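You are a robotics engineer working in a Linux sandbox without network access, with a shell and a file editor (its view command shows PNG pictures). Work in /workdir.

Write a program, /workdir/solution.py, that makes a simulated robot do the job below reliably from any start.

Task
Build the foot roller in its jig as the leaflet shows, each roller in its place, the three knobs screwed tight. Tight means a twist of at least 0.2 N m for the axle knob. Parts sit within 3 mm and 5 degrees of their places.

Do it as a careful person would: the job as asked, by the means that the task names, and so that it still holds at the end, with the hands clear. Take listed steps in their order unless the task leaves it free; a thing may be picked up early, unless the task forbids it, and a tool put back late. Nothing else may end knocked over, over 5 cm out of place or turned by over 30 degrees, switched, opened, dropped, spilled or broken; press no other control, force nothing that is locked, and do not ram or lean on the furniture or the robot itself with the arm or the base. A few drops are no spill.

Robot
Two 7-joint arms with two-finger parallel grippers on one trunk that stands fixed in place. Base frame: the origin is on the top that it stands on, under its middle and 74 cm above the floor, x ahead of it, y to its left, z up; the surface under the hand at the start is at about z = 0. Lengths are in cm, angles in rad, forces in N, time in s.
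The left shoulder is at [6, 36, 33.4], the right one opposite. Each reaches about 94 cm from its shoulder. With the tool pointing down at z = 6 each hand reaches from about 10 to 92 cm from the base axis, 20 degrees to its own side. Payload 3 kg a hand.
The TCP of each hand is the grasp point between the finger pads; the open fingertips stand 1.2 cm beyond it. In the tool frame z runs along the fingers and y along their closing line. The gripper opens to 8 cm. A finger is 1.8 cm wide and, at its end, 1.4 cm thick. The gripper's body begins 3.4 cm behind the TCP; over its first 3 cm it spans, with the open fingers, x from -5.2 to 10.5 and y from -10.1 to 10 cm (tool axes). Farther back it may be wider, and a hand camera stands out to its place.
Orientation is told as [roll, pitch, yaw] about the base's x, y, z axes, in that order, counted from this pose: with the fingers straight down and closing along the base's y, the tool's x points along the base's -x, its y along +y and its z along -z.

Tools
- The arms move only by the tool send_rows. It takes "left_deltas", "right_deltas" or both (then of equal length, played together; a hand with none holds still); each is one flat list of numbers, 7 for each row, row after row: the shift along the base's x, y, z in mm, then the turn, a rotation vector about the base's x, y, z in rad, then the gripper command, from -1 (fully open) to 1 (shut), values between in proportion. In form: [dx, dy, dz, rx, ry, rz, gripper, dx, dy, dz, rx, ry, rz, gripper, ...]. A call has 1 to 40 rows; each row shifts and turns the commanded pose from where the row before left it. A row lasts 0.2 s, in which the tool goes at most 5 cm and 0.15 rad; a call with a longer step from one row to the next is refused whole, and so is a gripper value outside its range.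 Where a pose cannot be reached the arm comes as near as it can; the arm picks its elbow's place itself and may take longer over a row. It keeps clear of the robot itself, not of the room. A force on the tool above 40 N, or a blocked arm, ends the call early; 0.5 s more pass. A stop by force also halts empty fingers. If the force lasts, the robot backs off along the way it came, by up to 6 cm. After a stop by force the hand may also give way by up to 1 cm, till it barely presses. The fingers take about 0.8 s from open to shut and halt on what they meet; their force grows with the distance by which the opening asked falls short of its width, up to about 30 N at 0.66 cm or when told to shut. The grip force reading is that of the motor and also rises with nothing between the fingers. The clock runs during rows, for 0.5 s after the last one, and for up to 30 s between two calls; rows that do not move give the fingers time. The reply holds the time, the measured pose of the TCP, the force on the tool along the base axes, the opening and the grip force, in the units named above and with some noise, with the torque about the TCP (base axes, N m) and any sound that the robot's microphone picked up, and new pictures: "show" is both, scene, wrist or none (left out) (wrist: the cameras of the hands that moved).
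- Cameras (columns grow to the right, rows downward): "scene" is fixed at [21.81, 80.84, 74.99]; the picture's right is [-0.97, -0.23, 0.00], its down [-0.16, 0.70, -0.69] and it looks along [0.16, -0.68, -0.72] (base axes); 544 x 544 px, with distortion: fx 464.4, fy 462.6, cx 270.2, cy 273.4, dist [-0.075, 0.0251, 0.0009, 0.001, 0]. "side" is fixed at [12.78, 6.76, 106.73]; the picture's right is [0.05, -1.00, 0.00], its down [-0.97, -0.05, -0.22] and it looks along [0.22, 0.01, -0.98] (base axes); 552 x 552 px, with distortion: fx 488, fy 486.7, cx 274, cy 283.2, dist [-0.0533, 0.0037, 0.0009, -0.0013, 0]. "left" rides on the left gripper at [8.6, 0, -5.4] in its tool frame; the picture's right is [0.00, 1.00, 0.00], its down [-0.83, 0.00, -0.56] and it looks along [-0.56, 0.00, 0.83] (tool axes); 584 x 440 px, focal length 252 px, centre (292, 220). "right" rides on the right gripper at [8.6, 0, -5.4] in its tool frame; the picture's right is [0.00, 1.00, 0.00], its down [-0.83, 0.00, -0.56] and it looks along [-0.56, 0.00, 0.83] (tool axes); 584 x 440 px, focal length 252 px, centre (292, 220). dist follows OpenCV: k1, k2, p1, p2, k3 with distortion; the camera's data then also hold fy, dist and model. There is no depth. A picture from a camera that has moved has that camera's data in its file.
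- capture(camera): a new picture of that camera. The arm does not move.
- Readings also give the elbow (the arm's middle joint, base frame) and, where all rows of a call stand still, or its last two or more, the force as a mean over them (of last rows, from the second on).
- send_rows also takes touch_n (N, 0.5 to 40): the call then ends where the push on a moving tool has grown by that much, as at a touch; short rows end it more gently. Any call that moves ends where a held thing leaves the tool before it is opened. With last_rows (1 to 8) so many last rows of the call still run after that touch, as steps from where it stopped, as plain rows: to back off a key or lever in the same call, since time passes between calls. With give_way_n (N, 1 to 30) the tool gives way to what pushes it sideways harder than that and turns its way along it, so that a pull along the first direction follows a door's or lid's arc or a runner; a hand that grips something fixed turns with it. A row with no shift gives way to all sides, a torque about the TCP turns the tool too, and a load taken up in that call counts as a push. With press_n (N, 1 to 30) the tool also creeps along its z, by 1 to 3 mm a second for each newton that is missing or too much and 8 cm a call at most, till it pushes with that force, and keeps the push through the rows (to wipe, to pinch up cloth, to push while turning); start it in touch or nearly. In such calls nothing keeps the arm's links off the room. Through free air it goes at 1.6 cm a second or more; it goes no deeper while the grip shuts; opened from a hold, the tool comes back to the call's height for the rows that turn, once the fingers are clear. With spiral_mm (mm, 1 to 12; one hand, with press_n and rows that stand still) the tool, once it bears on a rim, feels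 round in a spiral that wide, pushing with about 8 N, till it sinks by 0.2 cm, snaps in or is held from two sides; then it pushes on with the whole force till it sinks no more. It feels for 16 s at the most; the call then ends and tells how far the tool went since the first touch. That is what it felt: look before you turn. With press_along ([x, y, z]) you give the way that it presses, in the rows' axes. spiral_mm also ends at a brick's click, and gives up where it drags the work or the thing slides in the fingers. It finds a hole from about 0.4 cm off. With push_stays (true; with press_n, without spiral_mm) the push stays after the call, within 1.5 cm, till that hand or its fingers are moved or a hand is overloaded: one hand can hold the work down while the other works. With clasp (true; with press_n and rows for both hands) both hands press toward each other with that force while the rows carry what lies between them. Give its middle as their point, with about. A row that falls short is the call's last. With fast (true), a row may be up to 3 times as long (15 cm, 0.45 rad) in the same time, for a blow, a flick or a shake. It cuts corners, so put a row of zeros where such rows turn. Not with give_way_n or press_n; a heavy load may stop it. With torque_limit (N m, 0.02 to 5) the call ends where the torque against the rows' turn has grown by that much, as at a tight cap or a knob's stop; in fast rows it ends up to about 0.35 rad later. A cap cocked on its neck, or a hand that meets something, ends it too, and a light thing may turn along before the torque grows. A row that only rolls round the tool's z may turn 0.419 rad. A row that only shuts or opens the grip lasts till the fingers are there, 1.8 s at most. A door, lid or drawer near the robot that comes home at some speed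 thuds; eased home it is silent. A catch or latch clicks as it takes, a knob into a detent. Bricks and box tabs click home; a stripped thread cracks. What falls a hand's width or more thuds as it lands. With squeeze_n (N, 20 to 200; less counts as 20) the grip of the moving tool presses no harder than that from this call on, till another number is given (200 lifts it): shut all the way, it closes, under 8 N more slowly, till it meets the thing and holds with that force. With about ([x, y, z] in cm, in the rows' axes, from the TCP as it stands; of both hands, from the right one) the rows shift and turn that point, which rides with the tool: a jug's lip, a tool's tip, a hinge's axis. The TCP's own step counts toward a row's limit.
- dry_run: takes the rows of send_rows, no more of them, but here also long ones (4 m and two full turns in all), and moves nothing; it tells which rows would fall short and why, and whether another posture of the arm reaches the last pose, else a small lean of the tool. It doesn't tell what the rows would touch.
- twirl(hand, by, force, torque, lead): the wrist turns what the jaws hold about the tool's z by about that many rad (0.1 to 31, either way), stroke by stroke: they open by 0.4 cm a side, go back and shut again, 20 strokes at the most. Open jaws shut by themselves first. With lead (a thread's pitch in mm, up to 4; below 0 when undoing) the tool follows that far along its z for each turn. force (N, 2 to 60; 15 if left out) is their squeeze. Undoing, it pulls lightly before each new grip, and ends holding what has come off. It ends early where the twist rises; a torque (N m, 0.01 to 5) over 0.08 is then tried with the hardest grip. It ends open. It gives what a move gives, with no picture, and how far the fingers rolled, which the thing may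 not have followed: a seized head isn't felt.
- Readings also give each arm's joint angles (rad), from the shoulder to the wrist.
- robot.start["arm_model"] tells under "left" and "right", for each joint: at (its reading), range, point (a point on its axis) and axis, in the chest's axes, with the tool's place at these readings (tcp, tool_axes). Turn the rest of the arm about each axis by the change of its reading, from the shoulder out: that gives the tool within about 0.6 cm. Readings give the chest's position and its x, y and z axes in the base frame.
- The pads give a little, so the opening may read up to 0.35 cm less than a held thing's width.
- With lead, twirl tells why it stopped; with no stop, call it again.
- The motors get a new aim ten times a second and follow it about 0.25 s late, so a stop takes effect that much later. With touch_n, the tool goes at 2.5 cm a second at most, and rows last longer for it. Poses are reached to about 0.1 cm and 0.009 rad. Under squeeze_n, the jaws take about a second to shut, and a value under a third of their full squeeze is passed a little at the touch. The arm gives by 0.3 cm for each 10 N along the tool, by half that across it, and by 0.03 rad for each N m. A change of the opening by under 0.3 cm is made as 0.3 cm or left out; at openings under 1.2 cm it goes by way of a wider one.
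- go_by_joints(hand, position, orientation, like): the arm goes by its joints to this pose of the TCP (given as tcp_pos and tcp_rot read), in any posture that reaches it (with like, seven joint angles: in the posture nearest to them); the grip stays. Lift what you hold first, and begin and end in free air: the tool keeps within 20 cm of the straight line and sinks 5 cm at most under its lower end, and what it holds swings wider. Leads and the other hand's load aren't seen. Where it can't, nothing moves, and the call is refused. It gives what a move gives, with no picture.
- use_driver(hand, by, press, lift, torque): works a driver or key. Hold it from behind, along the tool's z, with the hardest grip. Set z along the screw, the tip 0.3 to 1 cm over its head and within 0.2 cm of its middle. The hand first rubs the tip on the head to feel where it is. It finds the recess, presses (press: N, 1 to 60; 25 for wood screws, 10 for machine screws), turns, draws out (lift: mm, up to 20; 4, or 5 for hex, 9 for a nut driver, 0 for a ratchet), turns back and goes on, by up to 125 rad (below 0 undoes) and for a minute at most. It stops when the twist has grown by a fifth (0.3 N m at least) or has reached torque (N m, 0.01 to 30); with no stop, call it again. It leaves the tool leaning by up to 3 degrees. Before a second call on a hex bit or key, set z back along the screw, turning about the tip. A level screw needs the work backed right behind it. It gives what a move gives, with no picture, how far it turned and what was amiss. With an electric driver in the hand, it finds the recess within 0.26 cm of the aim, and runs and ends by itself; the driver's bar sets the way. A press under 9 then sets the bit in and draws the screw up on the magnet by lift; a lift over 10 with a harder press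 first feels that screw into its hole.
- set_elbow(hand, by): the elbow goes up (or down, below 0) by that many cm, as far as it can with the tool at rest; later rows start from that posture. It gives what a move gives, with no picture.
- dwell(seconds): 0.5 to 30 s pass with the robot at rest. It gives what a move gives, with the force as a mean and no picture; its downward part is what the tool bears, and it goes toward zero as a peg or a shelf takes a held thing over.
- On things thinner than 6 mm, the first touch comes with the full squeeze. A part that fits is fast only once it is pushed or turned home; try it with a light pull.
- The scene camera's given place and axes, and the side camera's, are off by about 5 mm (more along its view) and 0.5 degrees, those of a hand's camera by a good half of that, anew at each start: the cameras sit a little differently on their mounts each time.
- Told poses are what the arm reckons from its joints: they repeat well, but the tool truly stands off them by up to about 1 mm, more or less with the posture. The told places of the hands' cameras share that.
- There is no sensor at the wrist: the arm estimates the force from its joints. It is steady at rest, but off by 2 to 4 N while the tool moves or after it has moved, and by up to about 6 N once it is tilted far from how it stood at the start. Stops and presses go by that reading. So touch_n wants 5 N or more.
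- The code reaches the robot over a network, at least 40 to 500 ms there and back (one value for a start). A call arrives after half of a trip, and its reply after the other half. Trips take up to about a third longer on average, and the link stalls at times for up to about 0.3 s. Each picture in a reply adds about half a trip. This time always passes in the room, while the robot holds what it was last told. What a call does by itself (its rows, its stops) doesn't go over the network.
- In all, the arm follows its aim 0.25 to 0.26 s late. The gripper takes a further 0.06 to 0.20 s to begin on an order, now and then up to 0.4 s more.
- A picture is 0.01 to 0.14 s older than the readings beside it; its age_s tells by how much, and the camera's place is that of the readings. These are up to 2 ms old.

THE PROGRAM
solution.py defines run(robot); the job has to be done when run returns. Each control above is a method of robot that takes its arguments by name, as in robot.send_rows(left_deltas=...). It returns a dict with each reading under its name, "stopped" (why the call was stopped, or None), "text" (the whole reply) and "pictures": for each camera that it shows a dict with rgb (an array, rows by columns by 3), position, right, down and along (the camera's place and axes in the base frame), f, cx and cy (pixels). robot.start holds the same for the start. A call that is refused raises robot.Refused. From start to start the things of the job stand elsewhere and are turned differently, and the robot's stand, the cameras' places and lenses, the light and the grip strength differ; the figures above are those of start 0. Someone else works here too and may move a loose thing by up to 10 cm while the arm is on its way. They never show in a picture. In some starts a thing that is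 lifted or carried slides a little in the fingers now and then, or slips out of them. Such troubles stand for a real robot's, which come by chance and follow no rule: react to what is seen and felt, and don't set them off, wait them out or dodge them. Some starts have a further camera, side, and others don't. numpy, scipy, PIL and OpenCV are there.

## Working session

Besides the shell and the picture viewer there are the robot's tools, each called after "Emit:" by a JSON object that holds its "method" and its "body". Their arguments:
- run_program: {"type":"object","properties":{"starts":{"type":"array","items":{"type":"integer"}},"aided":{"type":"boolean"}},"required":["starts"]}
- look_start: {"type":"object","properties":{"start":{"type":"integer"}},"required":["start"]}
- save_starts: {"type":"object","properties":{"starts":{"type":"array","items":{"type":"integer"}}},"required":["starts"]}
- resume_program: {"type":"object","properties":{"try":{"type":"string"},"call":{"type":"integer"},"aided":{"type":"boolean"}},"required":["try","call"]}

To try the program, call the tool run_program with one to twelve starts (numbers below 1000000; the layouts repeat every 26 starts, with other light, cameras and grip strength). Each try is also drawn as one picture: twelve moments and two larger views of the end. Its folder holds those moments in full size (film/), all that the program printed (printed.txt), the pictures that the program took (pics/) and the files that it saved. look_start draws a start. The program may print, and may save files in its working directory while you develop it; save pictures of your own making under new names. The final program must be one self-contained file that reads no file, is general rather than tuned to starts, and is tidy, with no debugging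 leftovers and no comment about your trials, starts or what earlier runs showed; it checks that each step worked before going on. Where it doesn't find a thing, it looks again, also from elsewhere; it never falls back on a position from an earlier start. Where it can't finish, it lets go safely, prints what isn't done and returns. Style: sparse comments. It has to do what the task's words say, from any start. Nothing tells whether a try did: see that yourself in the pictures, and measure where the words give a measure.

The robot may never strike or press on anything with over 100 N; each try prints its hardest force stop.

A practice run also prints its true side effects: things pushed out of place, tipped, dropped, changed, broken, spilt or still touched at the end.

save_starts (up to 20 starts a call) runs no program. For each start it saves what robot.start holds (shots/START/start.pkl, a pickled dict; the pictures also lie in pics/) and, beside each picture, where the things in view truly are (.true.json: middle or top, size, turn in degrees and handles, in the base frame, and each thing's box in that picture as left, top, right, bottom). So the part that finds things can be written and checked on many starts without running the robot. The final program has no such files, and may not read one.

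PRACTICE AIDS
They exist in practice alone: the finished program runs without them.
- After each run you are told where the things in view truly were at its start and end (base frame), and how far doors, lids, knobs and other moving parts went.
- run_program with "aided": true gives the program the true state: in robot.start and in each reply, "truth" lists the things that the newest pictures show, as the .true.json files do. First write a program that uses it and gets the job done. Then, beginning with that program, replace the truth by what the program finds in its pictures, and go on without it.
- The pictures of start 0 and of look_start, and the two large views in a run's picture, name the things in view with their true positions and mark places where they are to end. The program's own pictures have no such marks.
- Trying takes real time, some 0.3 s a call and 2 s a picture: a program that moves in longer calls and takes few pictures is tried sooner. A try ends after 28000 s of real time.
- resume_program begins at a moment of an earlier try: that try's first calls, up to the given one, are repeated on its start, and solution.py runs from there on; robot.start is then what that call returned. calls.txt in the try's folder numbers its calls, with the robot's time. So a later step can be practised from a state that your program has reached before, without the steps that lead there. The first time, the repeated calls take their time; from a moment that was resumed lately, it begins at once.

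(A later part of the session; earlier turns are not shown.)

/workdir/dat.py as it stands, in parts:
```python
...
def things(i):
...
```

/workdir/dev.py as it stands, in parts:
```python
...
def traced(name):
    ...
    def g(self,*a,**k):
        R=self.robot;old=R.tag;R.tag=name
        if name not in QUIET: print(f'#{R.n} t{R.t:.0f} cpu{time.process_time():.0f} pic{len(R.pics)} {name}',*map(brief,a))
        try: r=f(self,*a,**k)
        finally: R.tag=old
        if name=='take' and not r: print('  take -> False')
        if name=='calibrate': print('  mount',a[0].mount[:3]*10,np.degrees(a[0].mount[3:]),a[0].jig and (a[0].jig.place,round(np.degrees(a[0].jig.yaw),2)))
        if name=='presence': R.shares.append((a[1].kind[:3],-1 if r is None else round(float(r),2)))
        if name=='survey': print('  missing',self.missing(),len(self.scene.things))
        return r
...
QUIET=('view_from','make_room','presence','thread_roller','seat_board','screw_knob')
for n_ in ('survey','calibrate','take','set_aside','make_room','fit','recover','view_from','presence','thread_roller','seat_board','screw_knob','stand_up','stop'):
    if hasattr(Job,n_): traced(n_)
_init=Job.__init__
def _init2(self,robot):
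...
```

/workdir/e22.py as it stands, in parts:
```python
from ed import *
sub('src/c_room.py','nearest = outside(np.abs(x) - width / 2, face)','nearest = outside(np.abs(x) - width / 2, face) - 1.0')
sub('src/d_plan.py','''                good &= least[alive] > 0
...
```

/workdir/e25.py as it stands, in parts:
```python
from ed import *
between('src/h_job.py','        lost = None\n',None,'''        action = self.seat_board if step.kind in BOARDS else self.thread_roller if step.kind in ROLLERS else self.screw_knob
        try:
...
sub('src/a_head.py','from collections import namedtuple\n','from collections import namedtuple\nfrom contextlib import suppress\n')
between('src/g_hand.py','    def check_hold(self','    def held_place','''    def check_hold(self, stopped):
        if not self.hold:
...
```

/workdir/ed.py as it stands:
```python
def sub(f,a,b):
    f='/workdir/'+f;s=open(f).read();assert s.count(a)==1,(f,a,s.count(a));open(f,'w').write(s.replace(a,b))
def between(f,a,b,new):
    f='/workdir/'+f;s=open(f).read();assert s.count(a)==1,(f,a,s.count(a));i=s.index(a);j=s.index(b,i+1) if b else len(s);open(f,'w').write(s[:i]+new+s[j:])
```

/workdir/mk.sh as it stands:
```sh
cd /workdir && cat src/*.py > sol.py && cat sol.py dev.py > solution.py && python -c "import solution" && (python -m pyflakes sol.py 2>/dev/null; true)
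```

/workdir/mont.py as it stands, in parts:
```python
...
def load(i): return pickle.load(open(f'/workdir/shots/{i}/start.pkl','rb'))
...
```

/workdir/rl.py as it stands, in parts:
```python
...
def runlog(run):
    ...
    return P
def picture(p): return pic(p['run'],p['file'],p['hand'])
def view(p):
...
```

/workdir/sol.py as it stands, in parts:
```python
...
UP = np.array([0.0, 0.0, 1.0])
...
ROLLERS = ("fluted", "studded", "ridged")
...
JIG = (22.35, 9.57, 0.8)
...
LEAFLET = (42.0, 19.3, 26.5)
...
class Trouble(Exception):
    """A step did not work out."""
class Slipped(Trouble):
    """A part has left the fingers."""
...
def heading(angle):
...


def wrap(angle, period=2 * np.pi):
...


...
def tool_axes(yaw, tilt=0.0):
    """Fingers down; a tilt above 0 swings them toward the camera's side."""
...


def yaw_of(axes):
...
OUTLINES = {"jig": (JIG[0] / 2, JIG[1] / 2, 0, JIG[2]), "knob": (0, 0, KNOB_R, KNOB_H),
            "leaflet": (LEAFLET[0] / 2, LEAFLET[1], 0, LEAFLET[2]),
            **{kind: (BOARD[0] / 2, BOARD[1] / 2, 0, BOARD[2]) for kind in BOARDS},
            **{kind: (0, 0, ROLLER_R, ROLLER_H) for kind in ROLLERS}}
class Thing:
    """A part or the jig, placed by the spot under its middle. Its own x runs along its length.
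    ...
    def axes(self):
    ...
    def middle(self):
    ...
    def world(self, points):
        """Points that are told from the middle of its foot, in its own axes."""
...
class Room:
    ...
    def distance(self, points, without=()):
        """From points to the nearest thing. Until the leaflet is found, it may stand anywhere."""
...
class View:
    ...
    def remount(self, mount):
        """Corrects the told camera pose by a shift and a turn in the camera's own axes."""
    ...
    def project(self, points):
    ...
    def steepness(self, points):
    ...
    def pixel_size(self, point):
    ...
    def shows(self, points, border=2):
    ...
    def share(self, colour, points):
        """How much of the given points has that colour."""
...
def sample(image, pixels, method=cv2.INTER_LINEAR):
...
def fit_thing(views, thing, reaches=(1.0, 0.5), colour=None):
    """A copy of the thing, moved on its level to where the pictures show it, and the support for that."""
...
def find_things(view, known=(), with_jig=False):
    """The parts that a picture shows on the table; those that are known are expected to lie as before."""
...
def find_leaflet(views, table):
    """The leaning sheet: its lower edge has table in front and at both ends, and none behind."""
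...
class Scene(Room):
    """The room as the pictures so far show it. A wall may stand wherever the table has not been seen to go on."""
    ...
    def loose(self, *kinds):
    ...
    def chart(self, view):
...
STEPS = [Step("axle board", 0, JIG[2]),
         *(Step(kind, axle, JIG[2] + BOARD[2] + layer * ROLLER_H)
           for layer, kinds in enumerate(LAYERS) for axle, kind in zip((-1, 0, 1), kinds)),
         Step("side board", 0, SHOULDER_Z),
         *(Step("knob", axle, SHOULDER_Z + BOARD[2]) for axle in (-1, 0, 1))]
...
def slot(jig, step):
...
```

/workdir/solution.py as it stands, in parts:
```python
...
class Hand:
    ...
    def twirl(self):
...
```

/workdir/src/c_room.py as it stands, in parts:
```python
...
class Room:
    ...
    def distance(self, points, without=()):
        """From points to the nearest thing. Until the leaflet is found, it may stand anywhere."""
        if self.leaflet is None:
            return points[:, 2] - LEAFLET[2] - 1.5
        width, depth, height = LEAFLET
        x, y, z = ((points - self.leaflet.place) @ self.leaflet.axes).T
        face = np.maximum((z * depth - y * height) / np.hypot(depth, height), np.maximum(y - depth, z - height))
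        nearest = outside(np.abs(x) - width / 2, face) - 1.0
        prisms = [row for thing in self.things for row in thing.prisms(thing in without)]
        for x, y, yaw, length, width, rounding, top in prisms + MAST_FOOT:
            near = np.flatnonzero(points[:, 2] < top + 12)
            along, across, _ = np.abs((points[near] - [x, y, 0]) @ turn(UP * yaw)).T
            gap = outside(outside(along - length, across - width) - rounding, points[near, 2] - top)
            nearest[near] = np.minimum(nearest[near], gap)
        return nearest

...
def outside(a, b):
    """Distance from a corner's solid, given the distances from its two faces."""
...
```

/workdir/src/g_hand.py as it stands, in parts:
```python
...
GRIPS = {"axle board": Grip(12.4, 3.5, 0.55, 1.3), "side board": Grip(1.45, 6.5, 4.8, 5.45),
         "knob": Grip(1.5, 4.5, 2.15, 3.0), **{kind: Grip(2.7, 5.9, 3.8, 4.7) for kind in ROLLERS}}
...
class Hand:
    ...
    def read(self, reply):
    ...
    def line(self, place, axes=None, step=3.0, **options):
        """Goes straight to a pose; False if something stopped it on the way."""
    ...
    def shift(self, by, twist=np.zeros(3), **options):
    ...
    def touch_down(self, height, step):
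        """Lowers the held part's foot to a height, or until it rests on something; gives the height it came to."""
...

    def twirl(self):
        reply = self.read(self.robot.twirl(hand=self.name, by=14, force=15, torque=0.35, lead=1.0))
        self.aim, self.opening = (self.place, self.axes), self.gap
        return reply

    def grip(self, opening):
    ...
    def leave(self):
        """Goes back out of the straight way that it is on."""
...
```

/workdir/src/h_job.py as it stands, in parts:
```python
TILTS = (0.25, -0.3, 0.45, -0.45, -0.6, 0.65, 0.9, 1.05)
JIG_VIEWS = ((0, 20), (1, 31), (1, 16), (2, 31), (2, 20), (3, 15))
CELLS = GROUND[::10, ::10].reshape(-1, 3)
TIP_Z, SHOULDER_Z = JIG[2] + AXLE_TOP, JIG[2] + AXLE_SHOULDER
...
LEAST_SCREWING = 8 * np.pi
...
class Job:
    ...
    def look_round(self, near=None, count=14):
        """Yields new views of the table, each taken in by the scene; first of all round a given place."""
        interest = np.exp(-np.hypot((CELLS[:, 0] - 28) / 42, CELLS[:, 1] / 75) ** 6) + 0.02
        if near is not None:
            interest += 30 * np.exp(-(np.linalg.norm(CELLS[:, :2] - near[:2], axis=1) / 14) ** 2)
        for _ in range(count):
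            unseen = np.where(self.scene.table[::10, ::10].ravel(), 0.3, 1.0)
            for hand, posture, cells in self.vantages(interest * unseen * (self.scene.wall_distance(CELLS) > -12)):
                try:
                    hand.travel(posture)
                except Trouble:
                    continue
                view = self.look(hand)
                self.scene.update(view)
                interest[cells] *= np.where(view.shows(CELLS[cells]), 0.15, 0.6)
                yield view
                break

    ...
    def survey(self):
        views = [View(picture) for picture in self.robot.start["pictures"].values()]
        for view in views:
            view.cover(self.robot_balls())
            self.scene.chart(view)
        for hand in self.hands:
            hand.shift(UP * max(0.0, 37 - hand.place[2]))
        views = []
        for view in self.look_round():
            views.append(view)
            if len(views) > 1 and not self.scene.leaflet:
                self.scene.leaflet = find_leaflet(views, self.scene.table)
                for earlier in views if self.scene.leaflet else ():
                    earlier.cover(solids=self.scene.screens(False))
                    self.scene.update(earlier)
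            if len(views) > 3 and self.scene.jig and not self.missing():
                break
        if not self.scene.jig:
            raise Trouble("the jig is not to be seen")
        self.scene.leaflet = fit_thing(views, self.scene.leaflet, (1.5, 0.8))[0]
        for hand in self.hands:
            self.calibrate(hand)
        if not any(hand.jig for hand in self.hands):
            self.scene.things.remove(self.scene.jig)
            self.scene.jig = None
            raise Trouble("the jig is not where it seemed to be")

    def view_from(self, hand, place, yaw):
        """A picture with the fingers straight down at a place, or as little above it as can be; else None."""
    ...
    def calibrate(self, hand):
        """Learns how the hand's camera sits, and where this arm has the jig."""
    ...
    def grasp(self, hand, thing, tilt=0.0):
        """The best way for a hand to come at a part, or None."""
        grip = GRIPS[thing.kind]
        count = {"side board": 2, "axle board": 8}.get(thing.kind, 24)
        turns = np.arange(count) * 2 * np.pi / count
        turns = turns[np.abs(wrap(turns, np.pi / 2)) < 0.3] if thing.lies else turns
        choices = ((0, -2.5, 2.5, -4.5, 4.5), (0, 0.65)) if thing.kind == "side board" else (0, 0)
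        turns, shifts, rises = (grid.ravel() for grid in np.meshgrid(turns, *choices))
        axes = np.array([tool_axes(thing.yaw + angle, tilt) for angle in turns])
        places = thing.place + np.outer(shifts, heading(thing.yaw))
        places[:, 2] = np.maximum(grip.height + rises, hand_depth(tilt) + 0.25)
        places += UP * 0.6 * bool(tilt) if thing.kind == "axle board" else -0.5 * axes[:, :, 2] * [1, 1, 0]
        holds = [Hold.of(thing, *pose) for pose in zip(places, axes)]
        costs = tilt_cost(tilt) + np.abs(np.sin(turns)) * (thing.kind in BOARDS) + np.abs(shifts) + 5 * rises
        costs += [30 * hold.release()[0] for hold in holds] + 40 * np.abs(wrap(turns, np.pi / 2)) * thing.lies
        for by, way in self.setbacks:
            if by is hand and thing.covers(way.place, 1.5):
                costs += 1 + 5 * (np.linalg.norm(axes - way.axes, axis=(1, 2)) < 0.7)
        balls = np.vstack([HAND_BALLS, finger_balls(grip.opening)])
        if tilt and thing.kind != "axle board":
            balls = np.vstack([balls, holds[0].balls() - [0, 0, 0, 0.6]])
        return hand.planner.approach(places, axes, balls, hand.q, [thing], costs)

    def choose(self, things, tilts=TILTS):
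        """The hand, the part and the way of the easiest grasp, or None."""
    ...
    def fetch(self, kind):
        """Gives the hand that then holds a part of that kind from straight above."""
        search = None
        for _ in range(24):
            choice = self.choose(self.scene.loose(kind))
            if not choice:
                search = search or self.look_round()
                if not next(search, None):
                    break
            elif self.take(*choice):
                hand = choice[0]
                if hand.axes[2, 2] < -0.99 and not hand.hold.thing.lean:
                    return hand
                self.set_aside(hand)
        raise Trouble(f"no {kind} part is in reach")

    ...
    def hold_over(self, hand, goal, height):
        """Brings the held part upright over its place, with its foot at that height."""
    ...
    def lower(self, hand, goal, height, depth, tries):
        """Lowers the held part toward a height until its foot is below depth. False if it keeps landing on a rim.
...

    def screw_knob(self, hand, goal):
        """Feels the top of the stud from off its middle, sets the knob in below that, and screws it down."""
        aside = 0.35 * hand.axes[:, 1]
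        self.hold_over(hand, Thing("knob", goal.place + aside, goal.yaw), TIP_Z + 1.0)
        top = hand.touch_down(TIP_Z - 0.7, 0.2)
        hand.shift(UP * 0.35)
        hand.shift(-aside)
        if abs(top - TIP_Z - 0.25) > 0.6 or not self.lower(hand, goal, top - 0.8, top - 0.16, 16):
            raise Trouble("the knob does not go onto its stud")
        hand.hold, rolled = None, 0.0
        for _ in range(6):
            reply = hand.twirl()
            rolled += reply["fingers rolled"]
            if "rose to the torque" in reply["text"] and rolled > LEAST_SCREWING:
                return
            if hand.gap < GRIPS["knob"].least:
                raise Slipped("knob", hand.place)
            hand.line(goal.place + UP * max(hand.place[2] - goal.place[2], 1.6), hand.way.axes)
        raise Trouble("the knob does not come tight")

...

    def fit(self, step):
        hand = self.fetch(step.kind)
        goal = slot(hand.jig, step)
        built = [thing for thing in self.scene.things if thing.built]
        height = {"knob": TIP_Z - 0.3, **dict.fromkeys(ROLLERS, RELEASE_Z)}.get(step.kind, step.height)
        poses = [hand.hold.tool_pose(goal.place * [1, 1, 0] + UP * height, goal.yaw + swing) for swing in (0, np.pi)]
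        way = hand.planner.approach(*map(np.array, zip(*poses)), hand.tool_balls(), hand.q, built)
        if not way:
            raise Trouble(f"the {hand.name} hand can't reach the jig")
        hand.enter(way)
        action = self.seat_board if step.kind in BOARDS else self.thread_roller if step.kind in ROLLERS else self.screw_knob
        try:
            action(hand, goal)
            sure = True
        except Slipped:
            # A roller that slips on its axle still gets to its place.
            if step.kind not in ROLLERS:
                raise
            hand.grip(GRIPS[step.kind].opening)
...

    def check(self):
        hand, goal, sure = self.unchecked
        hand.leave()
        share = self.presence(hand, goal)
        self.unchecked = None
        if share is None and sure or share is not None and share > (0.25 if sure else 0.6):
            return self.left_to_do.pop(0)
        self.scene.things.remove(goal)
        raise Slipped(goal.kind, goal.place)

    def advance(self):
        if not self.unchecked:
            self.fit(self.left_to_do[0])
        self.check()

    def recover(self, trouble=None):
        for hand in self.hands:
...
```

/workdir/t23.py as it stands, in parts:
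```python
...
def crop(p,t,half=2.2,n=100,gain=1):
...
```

```bash
cd /workdir && cat > t42.py <<'E'
from t23 import *
ims=[]
P=runlog('023_start41')
for p in [p for p in P if p['tag']=='view_from'][-10:][:4]:
    ims.append(picture(p)['rgb'][...,::-1][60:380,130:450])
P=runlog('023_start24');row=[]
for p in P[68:90]:
    v=view(p);c=np.array([54.4,-4.2,2.2])
    if v.shows(c[None]).all() and v.steepness(c)>0.5:
        F=[(x.kind,x.place,x.lean) for x in find_things(v) if np.linalg.norm(x.place[:2]-c[:2])<3]
        print(p['n'],'st %.2f px %.3f'%(v.steepness(c),v.pixel_size(c)),F);row.append(crop(p,dict(centre=c),half=8,n=160))
cv2.imwrite('v/a.png',np.vstack([np.hstack(ims),np.hstack((row+[row[0]*0]*4)[:4])]))
E
python3 t42.py
```

```text
389 st 0.56 px 0.073 []
399 st 0.86 px 0.183 [('fluted', array([54.26, -4.05,  0.  ]), 1.5707963267948966)]
401 st 0.91 px 0.222 [('fluted', array([54.25, -4.05,  0.  ]), 1.5707963267948966)]
403 st 0.76 px 0.212 [('fluted', array([54.24, -4.17,  0.  ]), 1.5707963267948966)]
405 st 0.83 px 0.247 [('fluted', array([54.26, -4.2 ,  0.  ]), 1.5707963267948966)]
410 st 0.76 px 0.210 []
415 st 0.85 px 0.189 [('fluted', array([54.3 , -4.14,  0.  ]), 1.5707963267948966)]
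417 st 0.80 px 0.252 [('fluted', array([54.19, -3.78,  0.  ]), 0.0)]
423 st 0.87 px 0.234 [('fluted', array([54.26, -4.14,  0.  ]), 1.5707963267948966)]
425 st 0.69 px 0.294 []
430 st 0.78 px 0.258 [('fluted', array([54.29, -4.17,  0.  ]), 1.5707963267948966)]
435 st 0.73 px 0.278 [('fluted', array([54.27, -4.14,  0.  ]), 1.5707963267948966)]
437 st 0.73 px 0.278 [('fluted', array([54.27, -4.16,  0.  ]), 1.5707963267948966)]
439 st 0.74 px 0.215 [('fluted', array([54.23, -4.04,  0.  ]), 1.5707963267948966)]
441 st 0.60 px 0.342 [('fluted', array([54.29, -4.58,  0.  ]), 0.0)]
443 st 0.85 px 0.240 [('fluted', array([54.26, -4.16,  0.  ]), 1.5707963267948966)]
```

View /workdir/v/a.png

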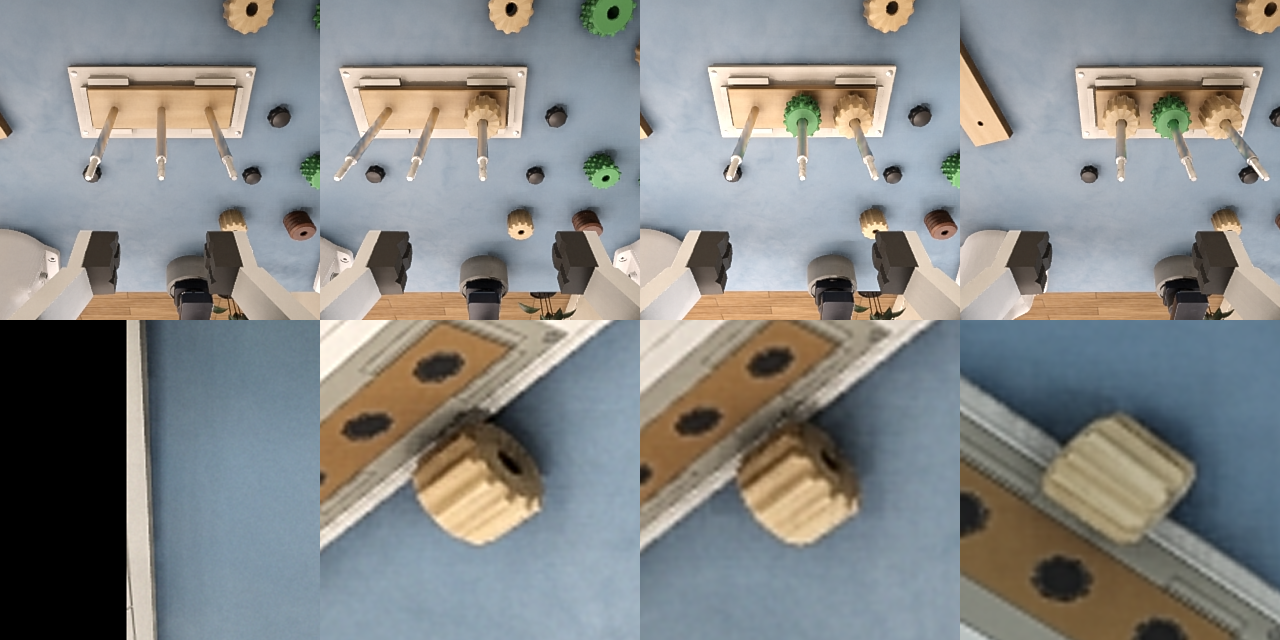

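```bash
cd /workdir && cat > exp4.py <<'E'
import numpy as np,sys
def run(robot):
    sys.stdout=open('out.txt','w',1)
    def show(tag,r=None):
        c=robot.capture(camera='right');r=r or c
        t=min((t for t in c['truth'] if 'knob' in t['name']),key=lambda t:abs(t['centre'][1]-11)+abs(t['centre'][0]-37.5))
        print(tag,c['right_tcp_pos'],c['right_tcp_rot'],c['right_joint angles'][6],c['right_finger_gap'],c['right_ft_force'],'knob',t['centre'],t['tilt'],t['yaw'],r.get('stopped'))
    show('start');print([l for l in robot.start['text'].split('\n') if 'allow' in l])
    for k in range(3):
        show('roll',robot.send_rows(right_deltas=[0,0,0,0,0,-0.2,1]*4,press_n=4))
    for k in range(3):
        show('twirl',robot.twirl(hand='right',by=2.3,force=15,torque=0.35,lead=1.0))
E
cp exp4.py solution.py; sed -n '338,344p' runs/023_start25/calls.txt | cut -c1-150
```

```text
338 768.3 s send_rows
339 769.4 s send_rows
340 771.2 s send_rows
341 773.0 s send_rows
342 824.2 s twirl
343 828.1 s send_rows
344 883.1 s twirl
```

Emit:
{"method": "resume_program", "body": {"try": "023_start25", "call": 341, "aided": true}}

```text
start 25: the program crashed; ended at 774 s after 1 calls; force stops 0; side effects: roller knob is still touched; picture: runs/024_start25/film.png
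truly, at the start (base frame, cm): axle board middle [26.9, 36.5, 7.5], turned -162.0 degrees; side board middle [46.0, 34.5, 0.8], turned 97.0 degrees; fluted roller middle [33.3, -8.3, 1.8], turned 42.0 degrees; studded roller middle [10.9, 4.8, 1.8], turned 114.0 degrees; fluted roller middle [25.4, -28.6, 1.8], turned -178.0 degrees; studded roller middle [55.7, -22.3, 1.8], turned -63.0 degrees; ridged roller middle [21.0, -16.4, 1.8], turned 35.0 degrees; studded roller middle [34.0, -32.5, 1.8], turned 15.0 degrees; fluted roller middle [20.5, -7.0, 1.8], turned -2.0 degrees; studded roller middle [46.6, -4.1, 1.8], turned -149.0 degrees; fluted roller middle [42.7, -16.3, 1.8], turned -99.0 degrees; axle knob middle [24.5, 20.9, 0.9], turned 16.0 degrees; axle knob middle [39.7, -9.7, 0.9], turned 91.0 degrees; axle knob middle [27.5, 6.8, 0.9], turned -42.0 degrees; foot roller leaflet middle [64.8, 14.0, 13.3], turned -90.0 degrees
truly, at the end (base frame, cm): axle board middle [37.6, 10.9, 8.3], turned -90.0 degrees; side board middle [37.6, 11.0, 14.2], turned -90.0 degrees; fluted roller middle [37.6, 16.7, 4.2], turned -77.0 degrees; studded roller middle [37.6, 10.9, 11.4], turned -156.0 degrees; fluted roller middle [37.6, 16.8, 11.4], turned -103.0 degrees; studded roller middle [37.6, 10.9, 4.2], turned -89.0 degrees; ridged roller middle [37.6, 11.0, 7.8], turned -57.0 degrees; studded roller middle [37.6, 16.7, 7.8], turned 0.0 degrees; fluted roller middle [37.6, 5.2, 11.4], turned -106.0 degrees; studded roller middle [37.6, 5.2, 7.8], turned 166.0 degrees; fluted roller middle [37.6, 5.2, 4.2], turned 171.0 degrees; axle knob middle [37.6, 11.0, 16.7], turned -24.0 degrees; axle knob middle [37.6, 5.1, 15.8], turned 22.0 degrees; axle knob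 middle [27.5, 6.8, 0.9], turned -42.0 degrees; foot roller leaflet middle [64.8, 14.0, 13.3], turned -90.0 degrees
Traceback (most recent call last):
  File "solution.py", line 8, in run
    show('start');print([l for l in robot.start['text'].split('\n') if 'allow' in l])
    ~~~~^^^^^^^^^
  File "solution.py", line 7, in show
    print(tag,c['right_tcp_pos'],c['right_tcp_rot'],c['right_joint angles'][6],c['right_finger_gap'],c['right_ft_force'],'knob',t['centre'],t['tilt'],t['yaw'],r.get('stopped'))
              ~^^^^^^^^^^^^^^^^^
KeyError: 'right_tcp_pos'
```

```bash
cd /workdir && cat > exp4.py <<'E'
import numpy as np,sys
def run(robot):
    sys.stdout=open('out.txt','w',1)
    def show(tag,r):
        c=robot.capture(camera='right')
        t=min((t for t in c['truth'] if 'knob' in t['name']),key=lambda t:abs(t['centre'][1]-11)+abs(t['centre'][0]-37.5))
        print(tag,r['t'],r['right_tcp_pos'],r['right_tcp_rot'],r['right_joint angles'][6],r['right_finger_gap'],r['right_ft_force'],'knob',t['centre'],t['tilt'],t['yaw'],r.get('stopped'),r.get('fingers rolled'))
    show('start',robot.start)
    for k in range(3):
        show('twirl',robot.twirl(hand='right',by=2.3,force=15,torque=0.35,lead=1.0))
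    show('undo',robot.twirl(hand='right',by=-12,force=15,lead=-1.0))
E
cp exp4.py solution.py
```

```text
(no output)
```

Emit:
{"method": "resume_program", "body": {"try": "023_start25", "call": 341, "aided": true}}

```text
start 25: the program ran to its end; ended at 834 s after 9 calls; force stops 0; side effects: roller knob is still touched; picture: runs/025_start25/film.png
truly, at the start (base frame, cm): axle board middle [26.9, 36.5, 7.5], turned -162.0 degrees; side board middle [46.0, 34.5, 0.8], turned 97.0 degrees; fluted roller middle [33.3, -8.3, 1.8], turned 42.0 degrees; studded roller middle [10.9, 4.8, 1.8], turned 114.0 degrees; fluted roller middle [25.4, -28.6, 1.8], turned -178.0 degrees; studded roller middle [55.7, -22.3, 1.8], turned -63.0 degrees; ridged roller middle [21.0, -16.4, 1.8], turned 35.0 degrees; studded roller middle [34.0, -32.5, 1.8], turned 15.0 degrees; fluted roller middle [20.5, -7.0, 1.8], turned -2.0 degrees; studded roller middle [46.6, -4.1, 1.8], turned -149.0 degrees; fluted roller middle [42.7, -16.3, 1.8], turned -99.0 degrees; axle knob middle [24.5, 20.9, 0.9], turned 16.0 degrees; axle knob middle [39.7, -9.7, 0.9], turned 91.0 degrees; axle knob middle [27.5, 6.8, 0.9], turned -42.0 degrees; foot roller leaflet middle [64.8, 14.0, 13.3], turned -90.0 degrees
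truly, at the end (base frame, cm): axle board middle [37.4, 10.9, 8.3], turned -90.0 degrees; side board middle [37.5, 11.0, 14.2], turned -90.0 degrees; axle knob middle [37.2, 11.2, 17.4], turned -123.0 degrees; axle knob middle [37.4, 5.1, 15.8], turned 22.0 degrees; axle knob middle [27.5, 6.8, 0.9], turned -42.0 degrees; foot roller leaflet middle [64.8, 14.0, 13.3], turned -90.0 degrees
```

```bash
cd /workdir && cat runs/025_start25/out.txt; cat > t43.py <<'E'
from t23 import *
from multiprocessing import Pool
def go(run):
    out=[];P=runlog(run)
    for i,p in enumerate(P):
        if p['tag']!='view_from' or not p['jig'] or abs(p['place'][2]-26)>0.5: continue
        jig=Thing('jig',*p['jig']);v=view(p);toward=p['axes'][:,0]
        jt=np.median(sample(v.tones,v.project(jig.world([[x,y,0.7] for x in (-10.5,10.5) for y in (-3,-1,1,3)]))),axis=0)
        for st in STEPS:
            g=slot(jig,st)
            if np.linalg.norm((g.place+4*toward-p['place'])[:2])>(0.7 if st.kind not in ROLLERS else 7): continue
            T=[t for t in p['truth'] if np.linalg.norm(np.array(t['centre'])-(g.middle if st.kind!='axle board' else g.place+UP*7.5))<0.8]
            above=[t for t in p['truth'] if np.linalg.norm(np.array(t['centre'])-g.middle-UP*(3.6 if st.kind in ROLLERS else 2.7))<1.5 and t not in T]
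            below=st.height<3 or [t for t in p['truth'] if np.linalg.norm(np.array(t['centre'])-g.place+UP*1.5)<1.0]
            if above or not below or (st.kind=='axle board' and i>24): continue
            length, width, rounding, height = OUTLINES[g.kind]
            beyond = -0.1 if g.kind == "knob" else 0.65 * width + 0.45 * rounding
            spots = np.array([g.world([x * (length + rounding), 0, height - 0.15]) - (beyond + y) * toward for x in (-0.55, -0.45, 0.45, 0.55) for y in (-0.15, 0, 0.15)])
            t=np.median(sample(v.tones,v.project(spots)),axis=0)
            out.append((run,st.kind,round(st.height,1),bool(T),t,jt,v.share(g.kind if g.kind in ROLLERS else 'wood',spots),v.share('table',spots)))
    return out
if __name__=='__main__':
    import os
    R=sum(Pool(2).map(go,[r for r in sorted(os.listdir('runs')) if r[:3] in('022','023')]),[]);pickle.dump(R,open('v/pres.pkl','wb'))
    for key in sorted({r[1:4] for r in R}):
        S=[r for r in R if r[1:4]==key];A=np.array([[*r[4],r[4][0]-r[5][0],r[6],r[7]] for r in S])
        print(key,len(S),'min',A.min(0),'max',A.max(0))
    print('jig',np.min([r[5] for r in R],0),np.max([r[5] for r in R],0))
E
python3 t43.py
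```

```text
start 773.0 [37.55, 10.99, 17.06] [-0.002, 0.004, 1.571] -0.576 2.48 [-0.1, 0.6, -4.4] knob [37.6, 11.0, 16.8] 0 -24.0 stopped in row 4 (right hand): the force on the tool changed by as much as was asked; the commanded pose now lies on the row's line, as far along as the tool got None
twirl 781.5 [37.49, 11.05, 17.35] [0.0, -0.002, -0.733] 1.698 3.89 [0.0, 0.1, 1.3] knob [37.0, 11.2, 16.5] 37 -156.0 None 2.304
twirl 805.1 [37.61, 11.09, 17.4] [-0.002, -0.004, 0.101] 0.915 4.12 [0.7, -0.5, -1.2] knob [38.0, 11.2, 16.5] 37 75.0 None 2.304
twirl 821.7 [37.59, 10.79, 17.49] [-0.003, -0.007, -0.11] 1.131 4.16 [0.5, 0.6, -0.5] knob [37.3, 10.5, 16.5] 37 -54.0 None 2.304
undo 832.9 [37.48, 11.04, 18.38] [0.009, -0.004, -1.328] -3.649 2.74 [0.4, -1.4, 0.3] knob [37.2, 11.2, 17.4] 34 -123.0 it has come off its thread and is still held -5.061
('axle board', 0.8, True) 18 min [-0.88  0.02 -0.11 -0.48  1.    0.  ] max [-0.53  0.06  0.27 -0.24  1.    0.  ]
('fluted', 2.4, False) 54 min [-0.5  -0.02 -0.08 -0.1   0.    0.  ] max [-0.21  0.01  0.42  0.05  0.65  0.  ]
('fluted', 2.4, True) 71 min [-0.79  0.01 -0.16 -0.39  0.07  0.  ] max [-0.42  0.05  0.34 -0.16  1.    0.  ]
('fluted', 9.6, False) 72 min [-0.41 -0.01 -0.57 -0.01  0.    0.  ] max [0.08 0.22 0.16 0.45 0.5  1.  ]
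('fluted', 9.6, True) 101 min [-0.85  0.01 -0.42 -0.44  0.    0.  ] max [-0.24  0.46  0.34  0.13  1.    0.  ]
('knob', 15.0, False) 16 min [-0.91  0.02 -0.22 -0.51  1.    0.  ] max [-0.61  0.07  0.26 -0.26  1.    0.  ]
('knob', 15.0, True) 15 min [-0.41 -0.03 -1.11 -0.02  0.    0.  ] max [-0.3  -0.   -0.48  0.07  0.    0.  ]
('ridged', 6.0, True) 109 min [-0.93 -0.09 -1.01 -0.55  0.    0.  ] max [0.07 0.01 0.22 0.46 1.   1.  ]
('side board', 13.4, False) 18 min [-0.43 -0.01 -0.2  -0.04  0.    0.  ] max [0.03 0.01 0.27 0.43 0.45 1.  ]
('side board', 13.4, True) 16 min [-0.89  0.02 -0.14 -0.48  1.    0.  ] max [-0.62  0.06  0.25 -0.27  1.    0.  ]
('studded', 6.0, False) 71 min [-0.09 -0.01 -0.49  0.24  0.    0.87] max [0.07 0.01 0.2  0.46 0.   1.  ]
('studded', 6.0, True) 72 min [-0.66  0.03 -0.58 -0.28  0.    0.  ] max [-0.15  0.5   0.26  0.23  1.    0.35]
('studded', 9.6, False) 145 min [-0.57 -0.02 -0.65 -0.24  0.    0.  ] max [0.09 0.39 0.27 0.47 0.81 1.  ]
('studded', 9.6, True) 34 min [-0.29  0.3  -0.5   0.09  0.91  0.  ] max [-0.22  0.49  0.    0.16  1.    0.  ]
jig [-0.42 -0.04  0.13] [-0.26  0.01  0.48]
```

```bash
cd /workdir && python3 - <<'E'
from ed import *
between('src/h_job.py','    def screw_knob(','    def fit(self, step):','''    def seat_knob(self, hand, goal):
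        """Feels the top of the stud from off its middle and sets the knob in below that."""
        aside = 0.35 * hand.axes[:, 1]
        for _ in range(3):
            self.hold_over(hand, Thing("knob", goal.place + aside, goal.yaw), TIP_Z + 1.0)
            top, gap = hand.touch_down(TIP_Z - 0.7, 0.2), hand.gap
            hand.shift(UP * 0.35)
            hand.shift(-aside)
            if abs(top - TIP_Z - 0.25) > 0.6 or not self.lower(hand, goal, top - 0.8, top - 0.16, 16):
                break
            # A grip that has changed its width may have slid down the knob instead.
            if abs(hand.gap - gap) < 0.05:
                return
            hand.shift(UP * 0.8)
        raise Trouble("the knob does not go onto its stud")

    def screw_knob(self, hand, goal):
        self.seat_knob(hand, goal)
        hold, hand.hold = hand.hold, None
        seated, rolled = hand.place[2], 0.0
        for angle in (2.3, *[14.0] * 6):
            reply = hand.twirl(angle)
            rolled += reply["fingers rolled"]
            if "rose to the torque" in reply["text"] and rolled > LEAST_SCREWING:
                return
            if hand.gap < GRIPS["knob"].least or hand.place[2] > seated + 0.18:
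                break
            hand.line(goal.place + UP * max(hand.place[2] - goal.place[2], 1.6), hand.way.axes)
        if hand.gap > GRIPS["knob"].least and "still held" in hand.twirl(-min(rolled + 10, 31))["text"]:
            hand.hold, hand.opening, hand.width = hold, 0.0, hand.gap
            raise Trouble("the knob does not take its thread")
        hand.grip(GRIPS["knob"].opening)
        raise Slipped("knob", hand.place)

    def presence(self, hand, goal):
        """Looks across the row at a part's place; yields, from either side, the share of its top that is seen."""
        length, width, rounding, height = OUTLINES[goal.kind]
        beyond = -0.1 if goal.kind == "knob" else 0.65 * width + 0.45 * rounding
        rim = hand.jig.world([[x, y, JIG[2]] for x in (-10.5, 10.5) for y in (-3, -1, 1, 3)])
        roll = hand.q[6] + hand.arm.sense * yaw_of(hand.axes)
        for yaw in sorted(goal.yaw + np.array([-0.5, 0.5]) * np.pi,
                          key=lambda yaw: abs(hand.q[6] - hand.arm.sense * wrap(yaw - yaw_of(hand.axes)) + 0.8)):
            toward = tool_axes(yaw)[:, 0]
            view = self.view_from(hand, goal.place * [1, 1, 0] + 4 * toward + UP * 26, yaw)
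            if view:
                spots = [goal.world([x * (length + rounding), 0, height - 0.15]) - (beyond + y) * toward
                         for x in (-0.55, -0.45, 0.45, 0.55) for y in (-0.15, 0, 0.15)]
                blue, green, _ = sample(view.tones, view.project(spots)).T
                grey = np.clip(np.median(sample(view.tones, view.project(rim))[:, 0]), -0.42, -0.26)
                wooden = (blue < grey - 0.13) & (green < 0.18)
                yield np.mean(green > 0.18 if goal.kind == "studded" else ~wooden if goal.kind == "knob" else wooden)

''')
sub('src/h_job.py','''        roll = hand.q[6] + hand.arm.sense * yaw_of(hand.axes)
''','')
between('src/h_job.py','    def check(self):','    def advance(','''    def check(self):
        """Strikes the last step off the list, unless the part is not seen in its place."""
        hand, goal, present = self.unchecked
        least = 0.1 if present else 0.6
        hand.leave()
        for share in self.presence(hand, goal):
            present = share > least
            if present:
                break
        self.unchecked = None
        if not present:
            self.scene.things.remove(goal)
            raise Slipped(goal.kind, goal.place)
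        self.left_to_do.pop(0)

''')
sub('src/g_hand.py','''    def twirl(self):
        reply = self.read(self.robot.twirl(hand=self.name, by=14, force=15, torque=0.35, lead=1.0))
''','''    def twirl(self, angle):
        options = {"torque": 0.35, "lead": 1.0} if angle > 0 else {"lead": -1.0}
        reply = self.read(self.robot.twirl(hand=self.name, by=angle, force=15, **options))
''')
sub('src/h_job.py','''            balls = np.vstack([balls, holds[0].balls() - [0, 0, 0, 0.6]])
''','''            load = holds[0].balls()
            load[:, 3] = np.minimum(load[:, 3] - 0.6, self.scene.distance(thing.middle[None], [thing]) - 1.2)
            balls = np.vstack([balls, load])
''')
sub('dev.py',"        if name=='presence': R.shares.append((a[1].kind[:3],-1 if r is None else round(float(r),2)))\n","")
sub('dev.py',"'view_from','presence','thread_roller','seat_board','screw_knob','stand_up'","'view_from','thread_roller','seat_board','screw_knob','stand_up'")
sub('dev.py',"_init=Job.__init__","""_pres=Job.presence
def _pres2(self,hand,goal):
    for r in _pres(self,hand,goal):
        self.robot.shares.append((goal.kind[:3],round(float(r),2)));yield r
Job.presence=_pres2
_init=Job.__init__""")
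E
sh mk.sh; cat > t44.py <<'E'
# parts that have rolled against something
from t8 import *
def one(i):
    J=world(i);S=J.scene;rng=np.random.default_rng(i);out=[]
    for k in range(16):
        kind=rng.choice(['fluted','fluted','fluted','knob']);n=rng.integers(1,11) if kind!='knob' else 12
        S.things=[S.jig,*(slot(S.jig,s) for s in STEPS[:n])]
        for t in S.things: t.built=True
        r=OUTLINES[kind][2];what=('leaflet','jig','mast','base')[k%4];d=rng.normal(0,0.25)
        if what=='leaflet': L=S.leaflet;t=Thing(kind,L.place+L.axes@[rng.uniform(-20,20),-r*0.55-abs(d),0],L.yaw+np.pi/2+d,np.pi/2)
        elif what=='jig': s=rng.choice([-1,1]);t=Thing(kind,S.jig.world([rng.uniform(-11,11),s*(4.8+r*0.8+abs(d)),0]),S.jig.yaw+np.pi/2+d,np.pi/2)
        else:
            a=rng.uniform(-1.1,1.1);c,R=([0,0,0],5.0) if what=='mast' else (J.hands[rng.integers(2)].arm.shoulder*[1,1,0],8.0)
            t=Thing(kind,c+(R+r+2*(what=='mast'))*heading(a),a+d,np.pi/2)
        S.things.append(t);c=J.choose([t]);out.append((what,kind,c is not None,i,t.place.round(0),(t.place-S.jig.place).round(0)))
    return out
if __name__=='__main__':
    import collections
    R=sum(Pool(2).map(one,range(26)),[]);print(sorted(collections.Counter(r[:3] for r in R).items()));pickle.dump(R,open('v/mc2.pkl','wb'))
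E
time python3 t44.py
```

```text
[(('base', np.str_('fluted'), False), 73), (('base', np.str_('knob'), False), 31), (('jig', np.str_('fluted'), False), 10), (('jig', np.str_('fluted'), True), 70), (('jig', np.str_('knob'), False), 16), (('jig', np.str_('knob'), True), 8), (('leaflet', np.str_('fluted'), False), 19), (('leaflet', np.str_('fluted'), True), 56), (('leaflet', np.str_('knob'), False), 29), (('mast', np.str_('fluted'), False), 28), (('mast', np.str_('fluted'), True), 50), (('mast', np.str_('knob'), False), 9), (('mast', np.str_('knob'), True), 17)]
real	2m29.049s
user	4m36.404s
sys	0m0.121s
```

```bash
cd /workdir && cat > t45.py <<'E'
# leaflet estimate against the truth, from the survey pictures of real runs
from t23 import *
from multiprocessing import Pool
import os
def go(run):
    P=runlog(run);S=Scene();V=[]
    for p in P:
        if p['tag']!='survey': break
        V.append(view(p));S.chart(V[-1])
    L=find_leaflet(V,S.table);L=fit_thing(V,L,(1.5,0.8))[0]
    t=[t for p in P for t in p['truth'] if 'leaflet' in t['name']][0]
    c=np.array(t['centre']);d=(c-L.place)@L.axes
    return run[9:],len(V),np.round(d[:2]-[0,LEAFLET[1]/2],2),round(float(wrap(np.radians(t['yaw'])-L.yaw,np.pi))*21,2)
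if __name__=='__main__':
    for r in Pool(2).map(go,[r for r in sorted(os.listdir('runs')) if r[:3] in('022','023')]): print(*r,end=' | ')
    P=runlog('023_start24');print([t for t in P[3]['truth'] if 'leaflet' in t['name']])
    ims=[]
    for p in P[60:70]:
        v=view(p);c=np.array([56.3,-10,0.5]);
        if v.pixel_size(c)<0.1 and v.shows(c[None]).all(): ims.append(picture(p)['rgb'][...,::-1])
    cv2.imwrite('v/a.png',np.hstack(ims[:2]))
E
python3 t45.py
```

```text
1 4 [0.08 0.7 ] 0.04 | 11 4 [-0.08 -0.6 ] 0.27 | 13 4 [ 0.31 -0.31] -0.44 | 14 4 [0.12 0.2 ] 0.04 | 20 4 [0.48 0.1 ] -0.08 | 5 4 [-0.25 -0.02] -0.16 | 22 4 [-0.32  0.08] 0.01 | 24 4 [ 0.35 -0.01] 0.13 | 25 4 [ 0.43 -0.37] -0.1 | 26 4 [ 0.69 -0.58] -0.04 | 28 4 [-0.03 -0.43] 0.04 | 30 4 [-0.59  0.69] -0.06 | 33 4 [-0.11  0.34] 0.13 | 36 5 [0.01 0.48] -0.01 | 41 4 [-0.24 -0.22] -0.11 | 42 5 [0.45 0.35] 0.03 | 45 4 [-0.53 -0.23] -0.15 | 55 4 [-0.26  0.15] -0.32 | []
```

View /workdir/v/a.png

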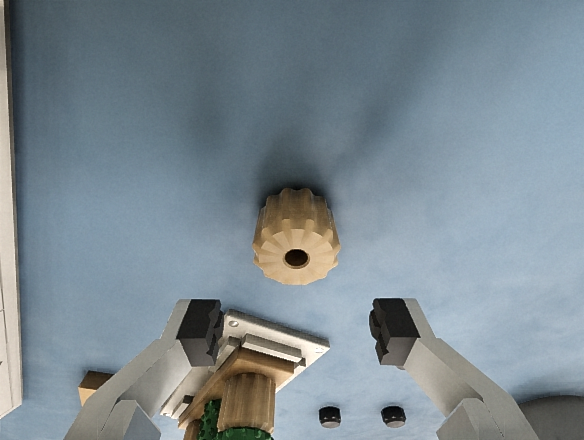

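```bash
cd /workdir && python3 - <<'E'
s=open('t45.py').read()
s=s.replace("L=fit_thing(V,L,(1.5,0.8))[0]","""M={p['hand']:p['mount'] for p in P}
    for p,v in zip(P,V): v.remount(M[p['hand']])
    L=fit_thing(V,L,(1.5,0.8))[0]""")
s=s[:s.index("    P=runlog('023_start24')")]
open('t45.py','w').write(s)
E
python3 t45.py
```

```text
1 4 [-0.19 -0.05] 0.06 | 11 4 [-0.26 -0.22] 0.3 | 13 4 [-0.02 -0.3 ] -0.4 | 14 4 [0.35 0.15] 0.07 | 20 4 [ 0.1  -0.26] -0.07 | 5 4 [ 0.38 -0.11] -0.14 | 22 4 [-0.36 -0.26] -0.01 | 24 4 [0.02 0.01] -0.02 | 25 4 [ 0.35 -0.23] -0.09 | 26 4 [ 0.13 -0.37] 0.02 | 28 4 [0.3  0.12] 0.16 | 30 4 [0.04 0.08] -0.08 | 33 4 [ 0.07 -0.14] 0.15 | 36 5 [-0.34  0.13] -0.04 | 41 4 [-0.1  -0.18] -0.13 | 42 5 [0.4  0.01] 0.13 | 45 4 [-0.24 -0.52] -0.2 | 55 4 [-0.14 -0.01] -0.09 | 
```

```bash
cd /workdir && python3 - <<'E'
from ed import *
sub('src/c_room.py',"nearest = outside(np.abs(x) - width / 2, face) - 1.0","nearest = outside(np.abs(x) - width / 2 - 0.3, face) - np.clip(0.3 + 0.03 * z, 0.3, 1.0)")
sub('src/h_job.py','''        """Yields new views of the table, each taken in by the scene; first of all round a given place."""''','''        """Takes new views of the table into the scene, first round a given place; yields each with its hand."""''')
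sub('src/h_job.py','''                yield view
''','''                yield hand, view
''')
sub('src/h_job.py','''        views = []
        for view in self.look_round():
            views.append(view)
''','''        views, takers = [], []
        for hand, view in self.look_round():
            views.append(view)
            takers.append(hand)
''')
sub('src/h_job.py','''        self.scene.leaflet = fit_thing(views, self.scene.leaflet, (1.5, 0.8))[0]
        for hand in self.hands:
            self.calibrate(hand)
''','''        self.scene.leaflet = fit_thing(views, self.scene.leaflet, (1.5, 0.8))[0]
        for hand in self.hands:
            self.calibrate(hand)
        for hand, view in zip(takers, views):
            view.remount(hand.mount)
        self.scene.leaflet = fit_thing(views, self.scene.leaflet, (1.5, 0.8))[0]
''')
sub('src/h_job.py','''JIG_VIEWS = ''','''ODD_TILTS = (0.08, -0.08, 0.16, -0.18, 0.35, -0.38, 0.55, -0.52, 0.78)
JIG_VIEWS = ''')
sub('src/h_job.py','''            choice = self.choose(self.scene.loose(kind))
''','''            choice = self.choose(self.scene.loose(kind)) or self.choose(self.scene.loose(kind), ODD_TILTS)
''')
sub('src/h_job.py','hand.axes[2, 2] < -0.99 and','hand.axes[2, 2] < -0.999 and')
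E
sh mk.sh; sed -i 's/c=J.choose(\[t\]);out.append((what,kind,c is not None,/c=J.choose([t]);c=1 if c else 2 if what!="base" and J.choose([t],ODD_TILTS) else 0;out.append((what,str(kind),c,/' t44.py; time python3 t44.py; python3 - <<'E'
import pickle
print([(r[0],r[1],r[3],list(map(float,r[5][:2]))) for r in pickle.load(open('/workdir/v/mc2.pkl','rb')) if not r[2] and r[0] in('jig','leaflet')][:40])
E
```

```text
[(('base', 'fluted', 0), 73), (('base', 'knob', 0), 31), (('jig', 'fluted', 0), 9), (('jig', 'fluted', 1), 71), (('jig', 'knob', 0), 13), (('jig', 'knob', 1), 9), (('jig', 'knob', 2), 2), (('leaflet', 'fluted', 0), 7), (('leaflet', 'fluted', 1), 64), (('leaflet', 'fluted', 2), 4), (('leaflet', 'knob', 0), 24), (('leaflet', 'knob', 1), 4), (('leaflet', 'knob', 2), 1), (('mast', 'fluted', 0), 27), (('mast', 'fluted', 1), 50), (('mast', 'fluted', 2), 1), (('mast', 'knob', 0), 9), (('mast', 'knob', 1), 17)]
[('leaflet', 'knob', 0, [19.0, 20.0]), ('leaflet', 'knob', 0, [17.0, -7.0]), ('jig', 'knob', 0, [6.0, 1.0]), ('jig', 'knob', 1, [6.0, -7.0]), ('leaflet', 'knob', 2, [17.0, 0.0]), ('leaflet', 'knob', 2, [17.0, 5.0]), ('jig', 'knob', 2, [6.0, -7.0]), ('leaflet', 'knob', 3, [16.0, -21.0]), ('jig', 'fluted', 3, [7.0, 4.0]), ('jig', 'knob', 4, [6.0, -3.0]), ('jig', 'knob', 5, [6.0, 7.0]), ('jig', 'fluted', 6, [7.0, 4.0]), ('leaflet', 'knob', 6, [12.0, -1.0]), ('jig', 'knob', 6, [6.0, 8.0]), ('leaflet', 'fluted', 6, [11.0, -5.0]), ('jig', 'fluted', 6, [7.0, -4.0]), ('leaflet', 'knob', 6, [13.0, 17.0]), ('jig', 'knob', 6, [6.0, 8.0]), ('leaflet', 'knob', 7, [15.0, -9.0]), ('leaflet', 'knob', 9, [16.0, -9.0]), ('jig', 'knob', 9, [-6.0, -3.0]), ('leaflet', 'knob', 10, [17.0, -9.0]), ('leaflet', 'knob', 11, [19.0, -12.0]), ('leaflet', 'knob', 12, [18.0, -13.0]), ('jig', 'knob',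 12, [6.0, 6.0]), ('leaflet', 'knob', 13, [18.0, -4.0]), ('leaflet', 'knob', 13, [19.0, -5.0]), ('leaflet', 'fluted', 14, [6.0, -13.0]), ('jig', 'fluted', 14, [7.0, 6.0]), ('leaflet', 'fluted', 14, [6.0, -5.0]), ('jig', 'fluted', 14, [7.0, 9.0]), ('jig', 'knob', 15, [-6.0, -6.0]), ('leaflet', 'knob', 15, [16.0, 15.0]), ('jig', 'fluted', 16, [7.0, 8.0]), ('leaflet', 'knob', 16, [10.0, 9.0]), ('leaflet', 'knob', 16, [10.0, 1.0]), ('leaflet', 'knob', 18, [17.0, 6.0]), ('leaflet', 'knob', 18, [16.0, -4.0]), ('leaflet', 'knob', 18, [17.0, 11.0]), ('jig', 'knob', 19, [6.0, 5.0])]
real	2m46.327s
user	5m9.427s
sys	0m0.161s
```

```bash
cd /workdir && awk 'length>120{print FILENAME":"FNR": "$0}' src/*.py
```

```text
src/e_view.py:10:         self.told_axes = Rotation.from_matrix(np.transpose([picture[k] for k in ("right", "down", "along")])).as_matrix()
src/f_find.py:178:         within, beyond = (thing.world([[end * (half + out), y, 0.8] for y in (-1.8, -0.9, 0, 0.9, 1.8)]) for out in (-1, 1.8))
src/f_find.py:214:             scores.append(average(maps[colour] - maps["table"], inner) + average(maps["table"] - maps[colour], band) / 2)
src/g_hand.py:57:     doubt = [0.1, 0.02, 0.5, 0.01, 0.01, 0.1] if hold.thing.kind == "axle board" else [0.5, 0.02, 0.3, 0.003, 0.05, 0.003]
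src/h_job.py:66:             seen = (np.abs(right) < along) & (down > -0.75 * along) & (down < 0.25 * along) & (-rays[..., 2] > 0.62 * reach)
src/h_job.py:228:         if not any(hand.line(place, step=1.0, touch_n=force) or np.linalg.norm(hand.place - place) < 0.3 for force in (8, 10)):
src/h_job.py:255:         good = (room > 1.5) & (from_build > reach + 8) & (from_arms[1] > reach + 20) & (self.scene.wall_distance(spots) > 15)
src/h_job.py:313:                     if scene.jig.covers(thing.place, 14) and not any(thing.is_near(old, 0.7, 0.1) for old in self.roomy)]
src/h_job.py:431:         action = self.seat_board if step.kind in BOARDS else self.thread_roller if step.kind in ROLLERS else self.screw_knob
```

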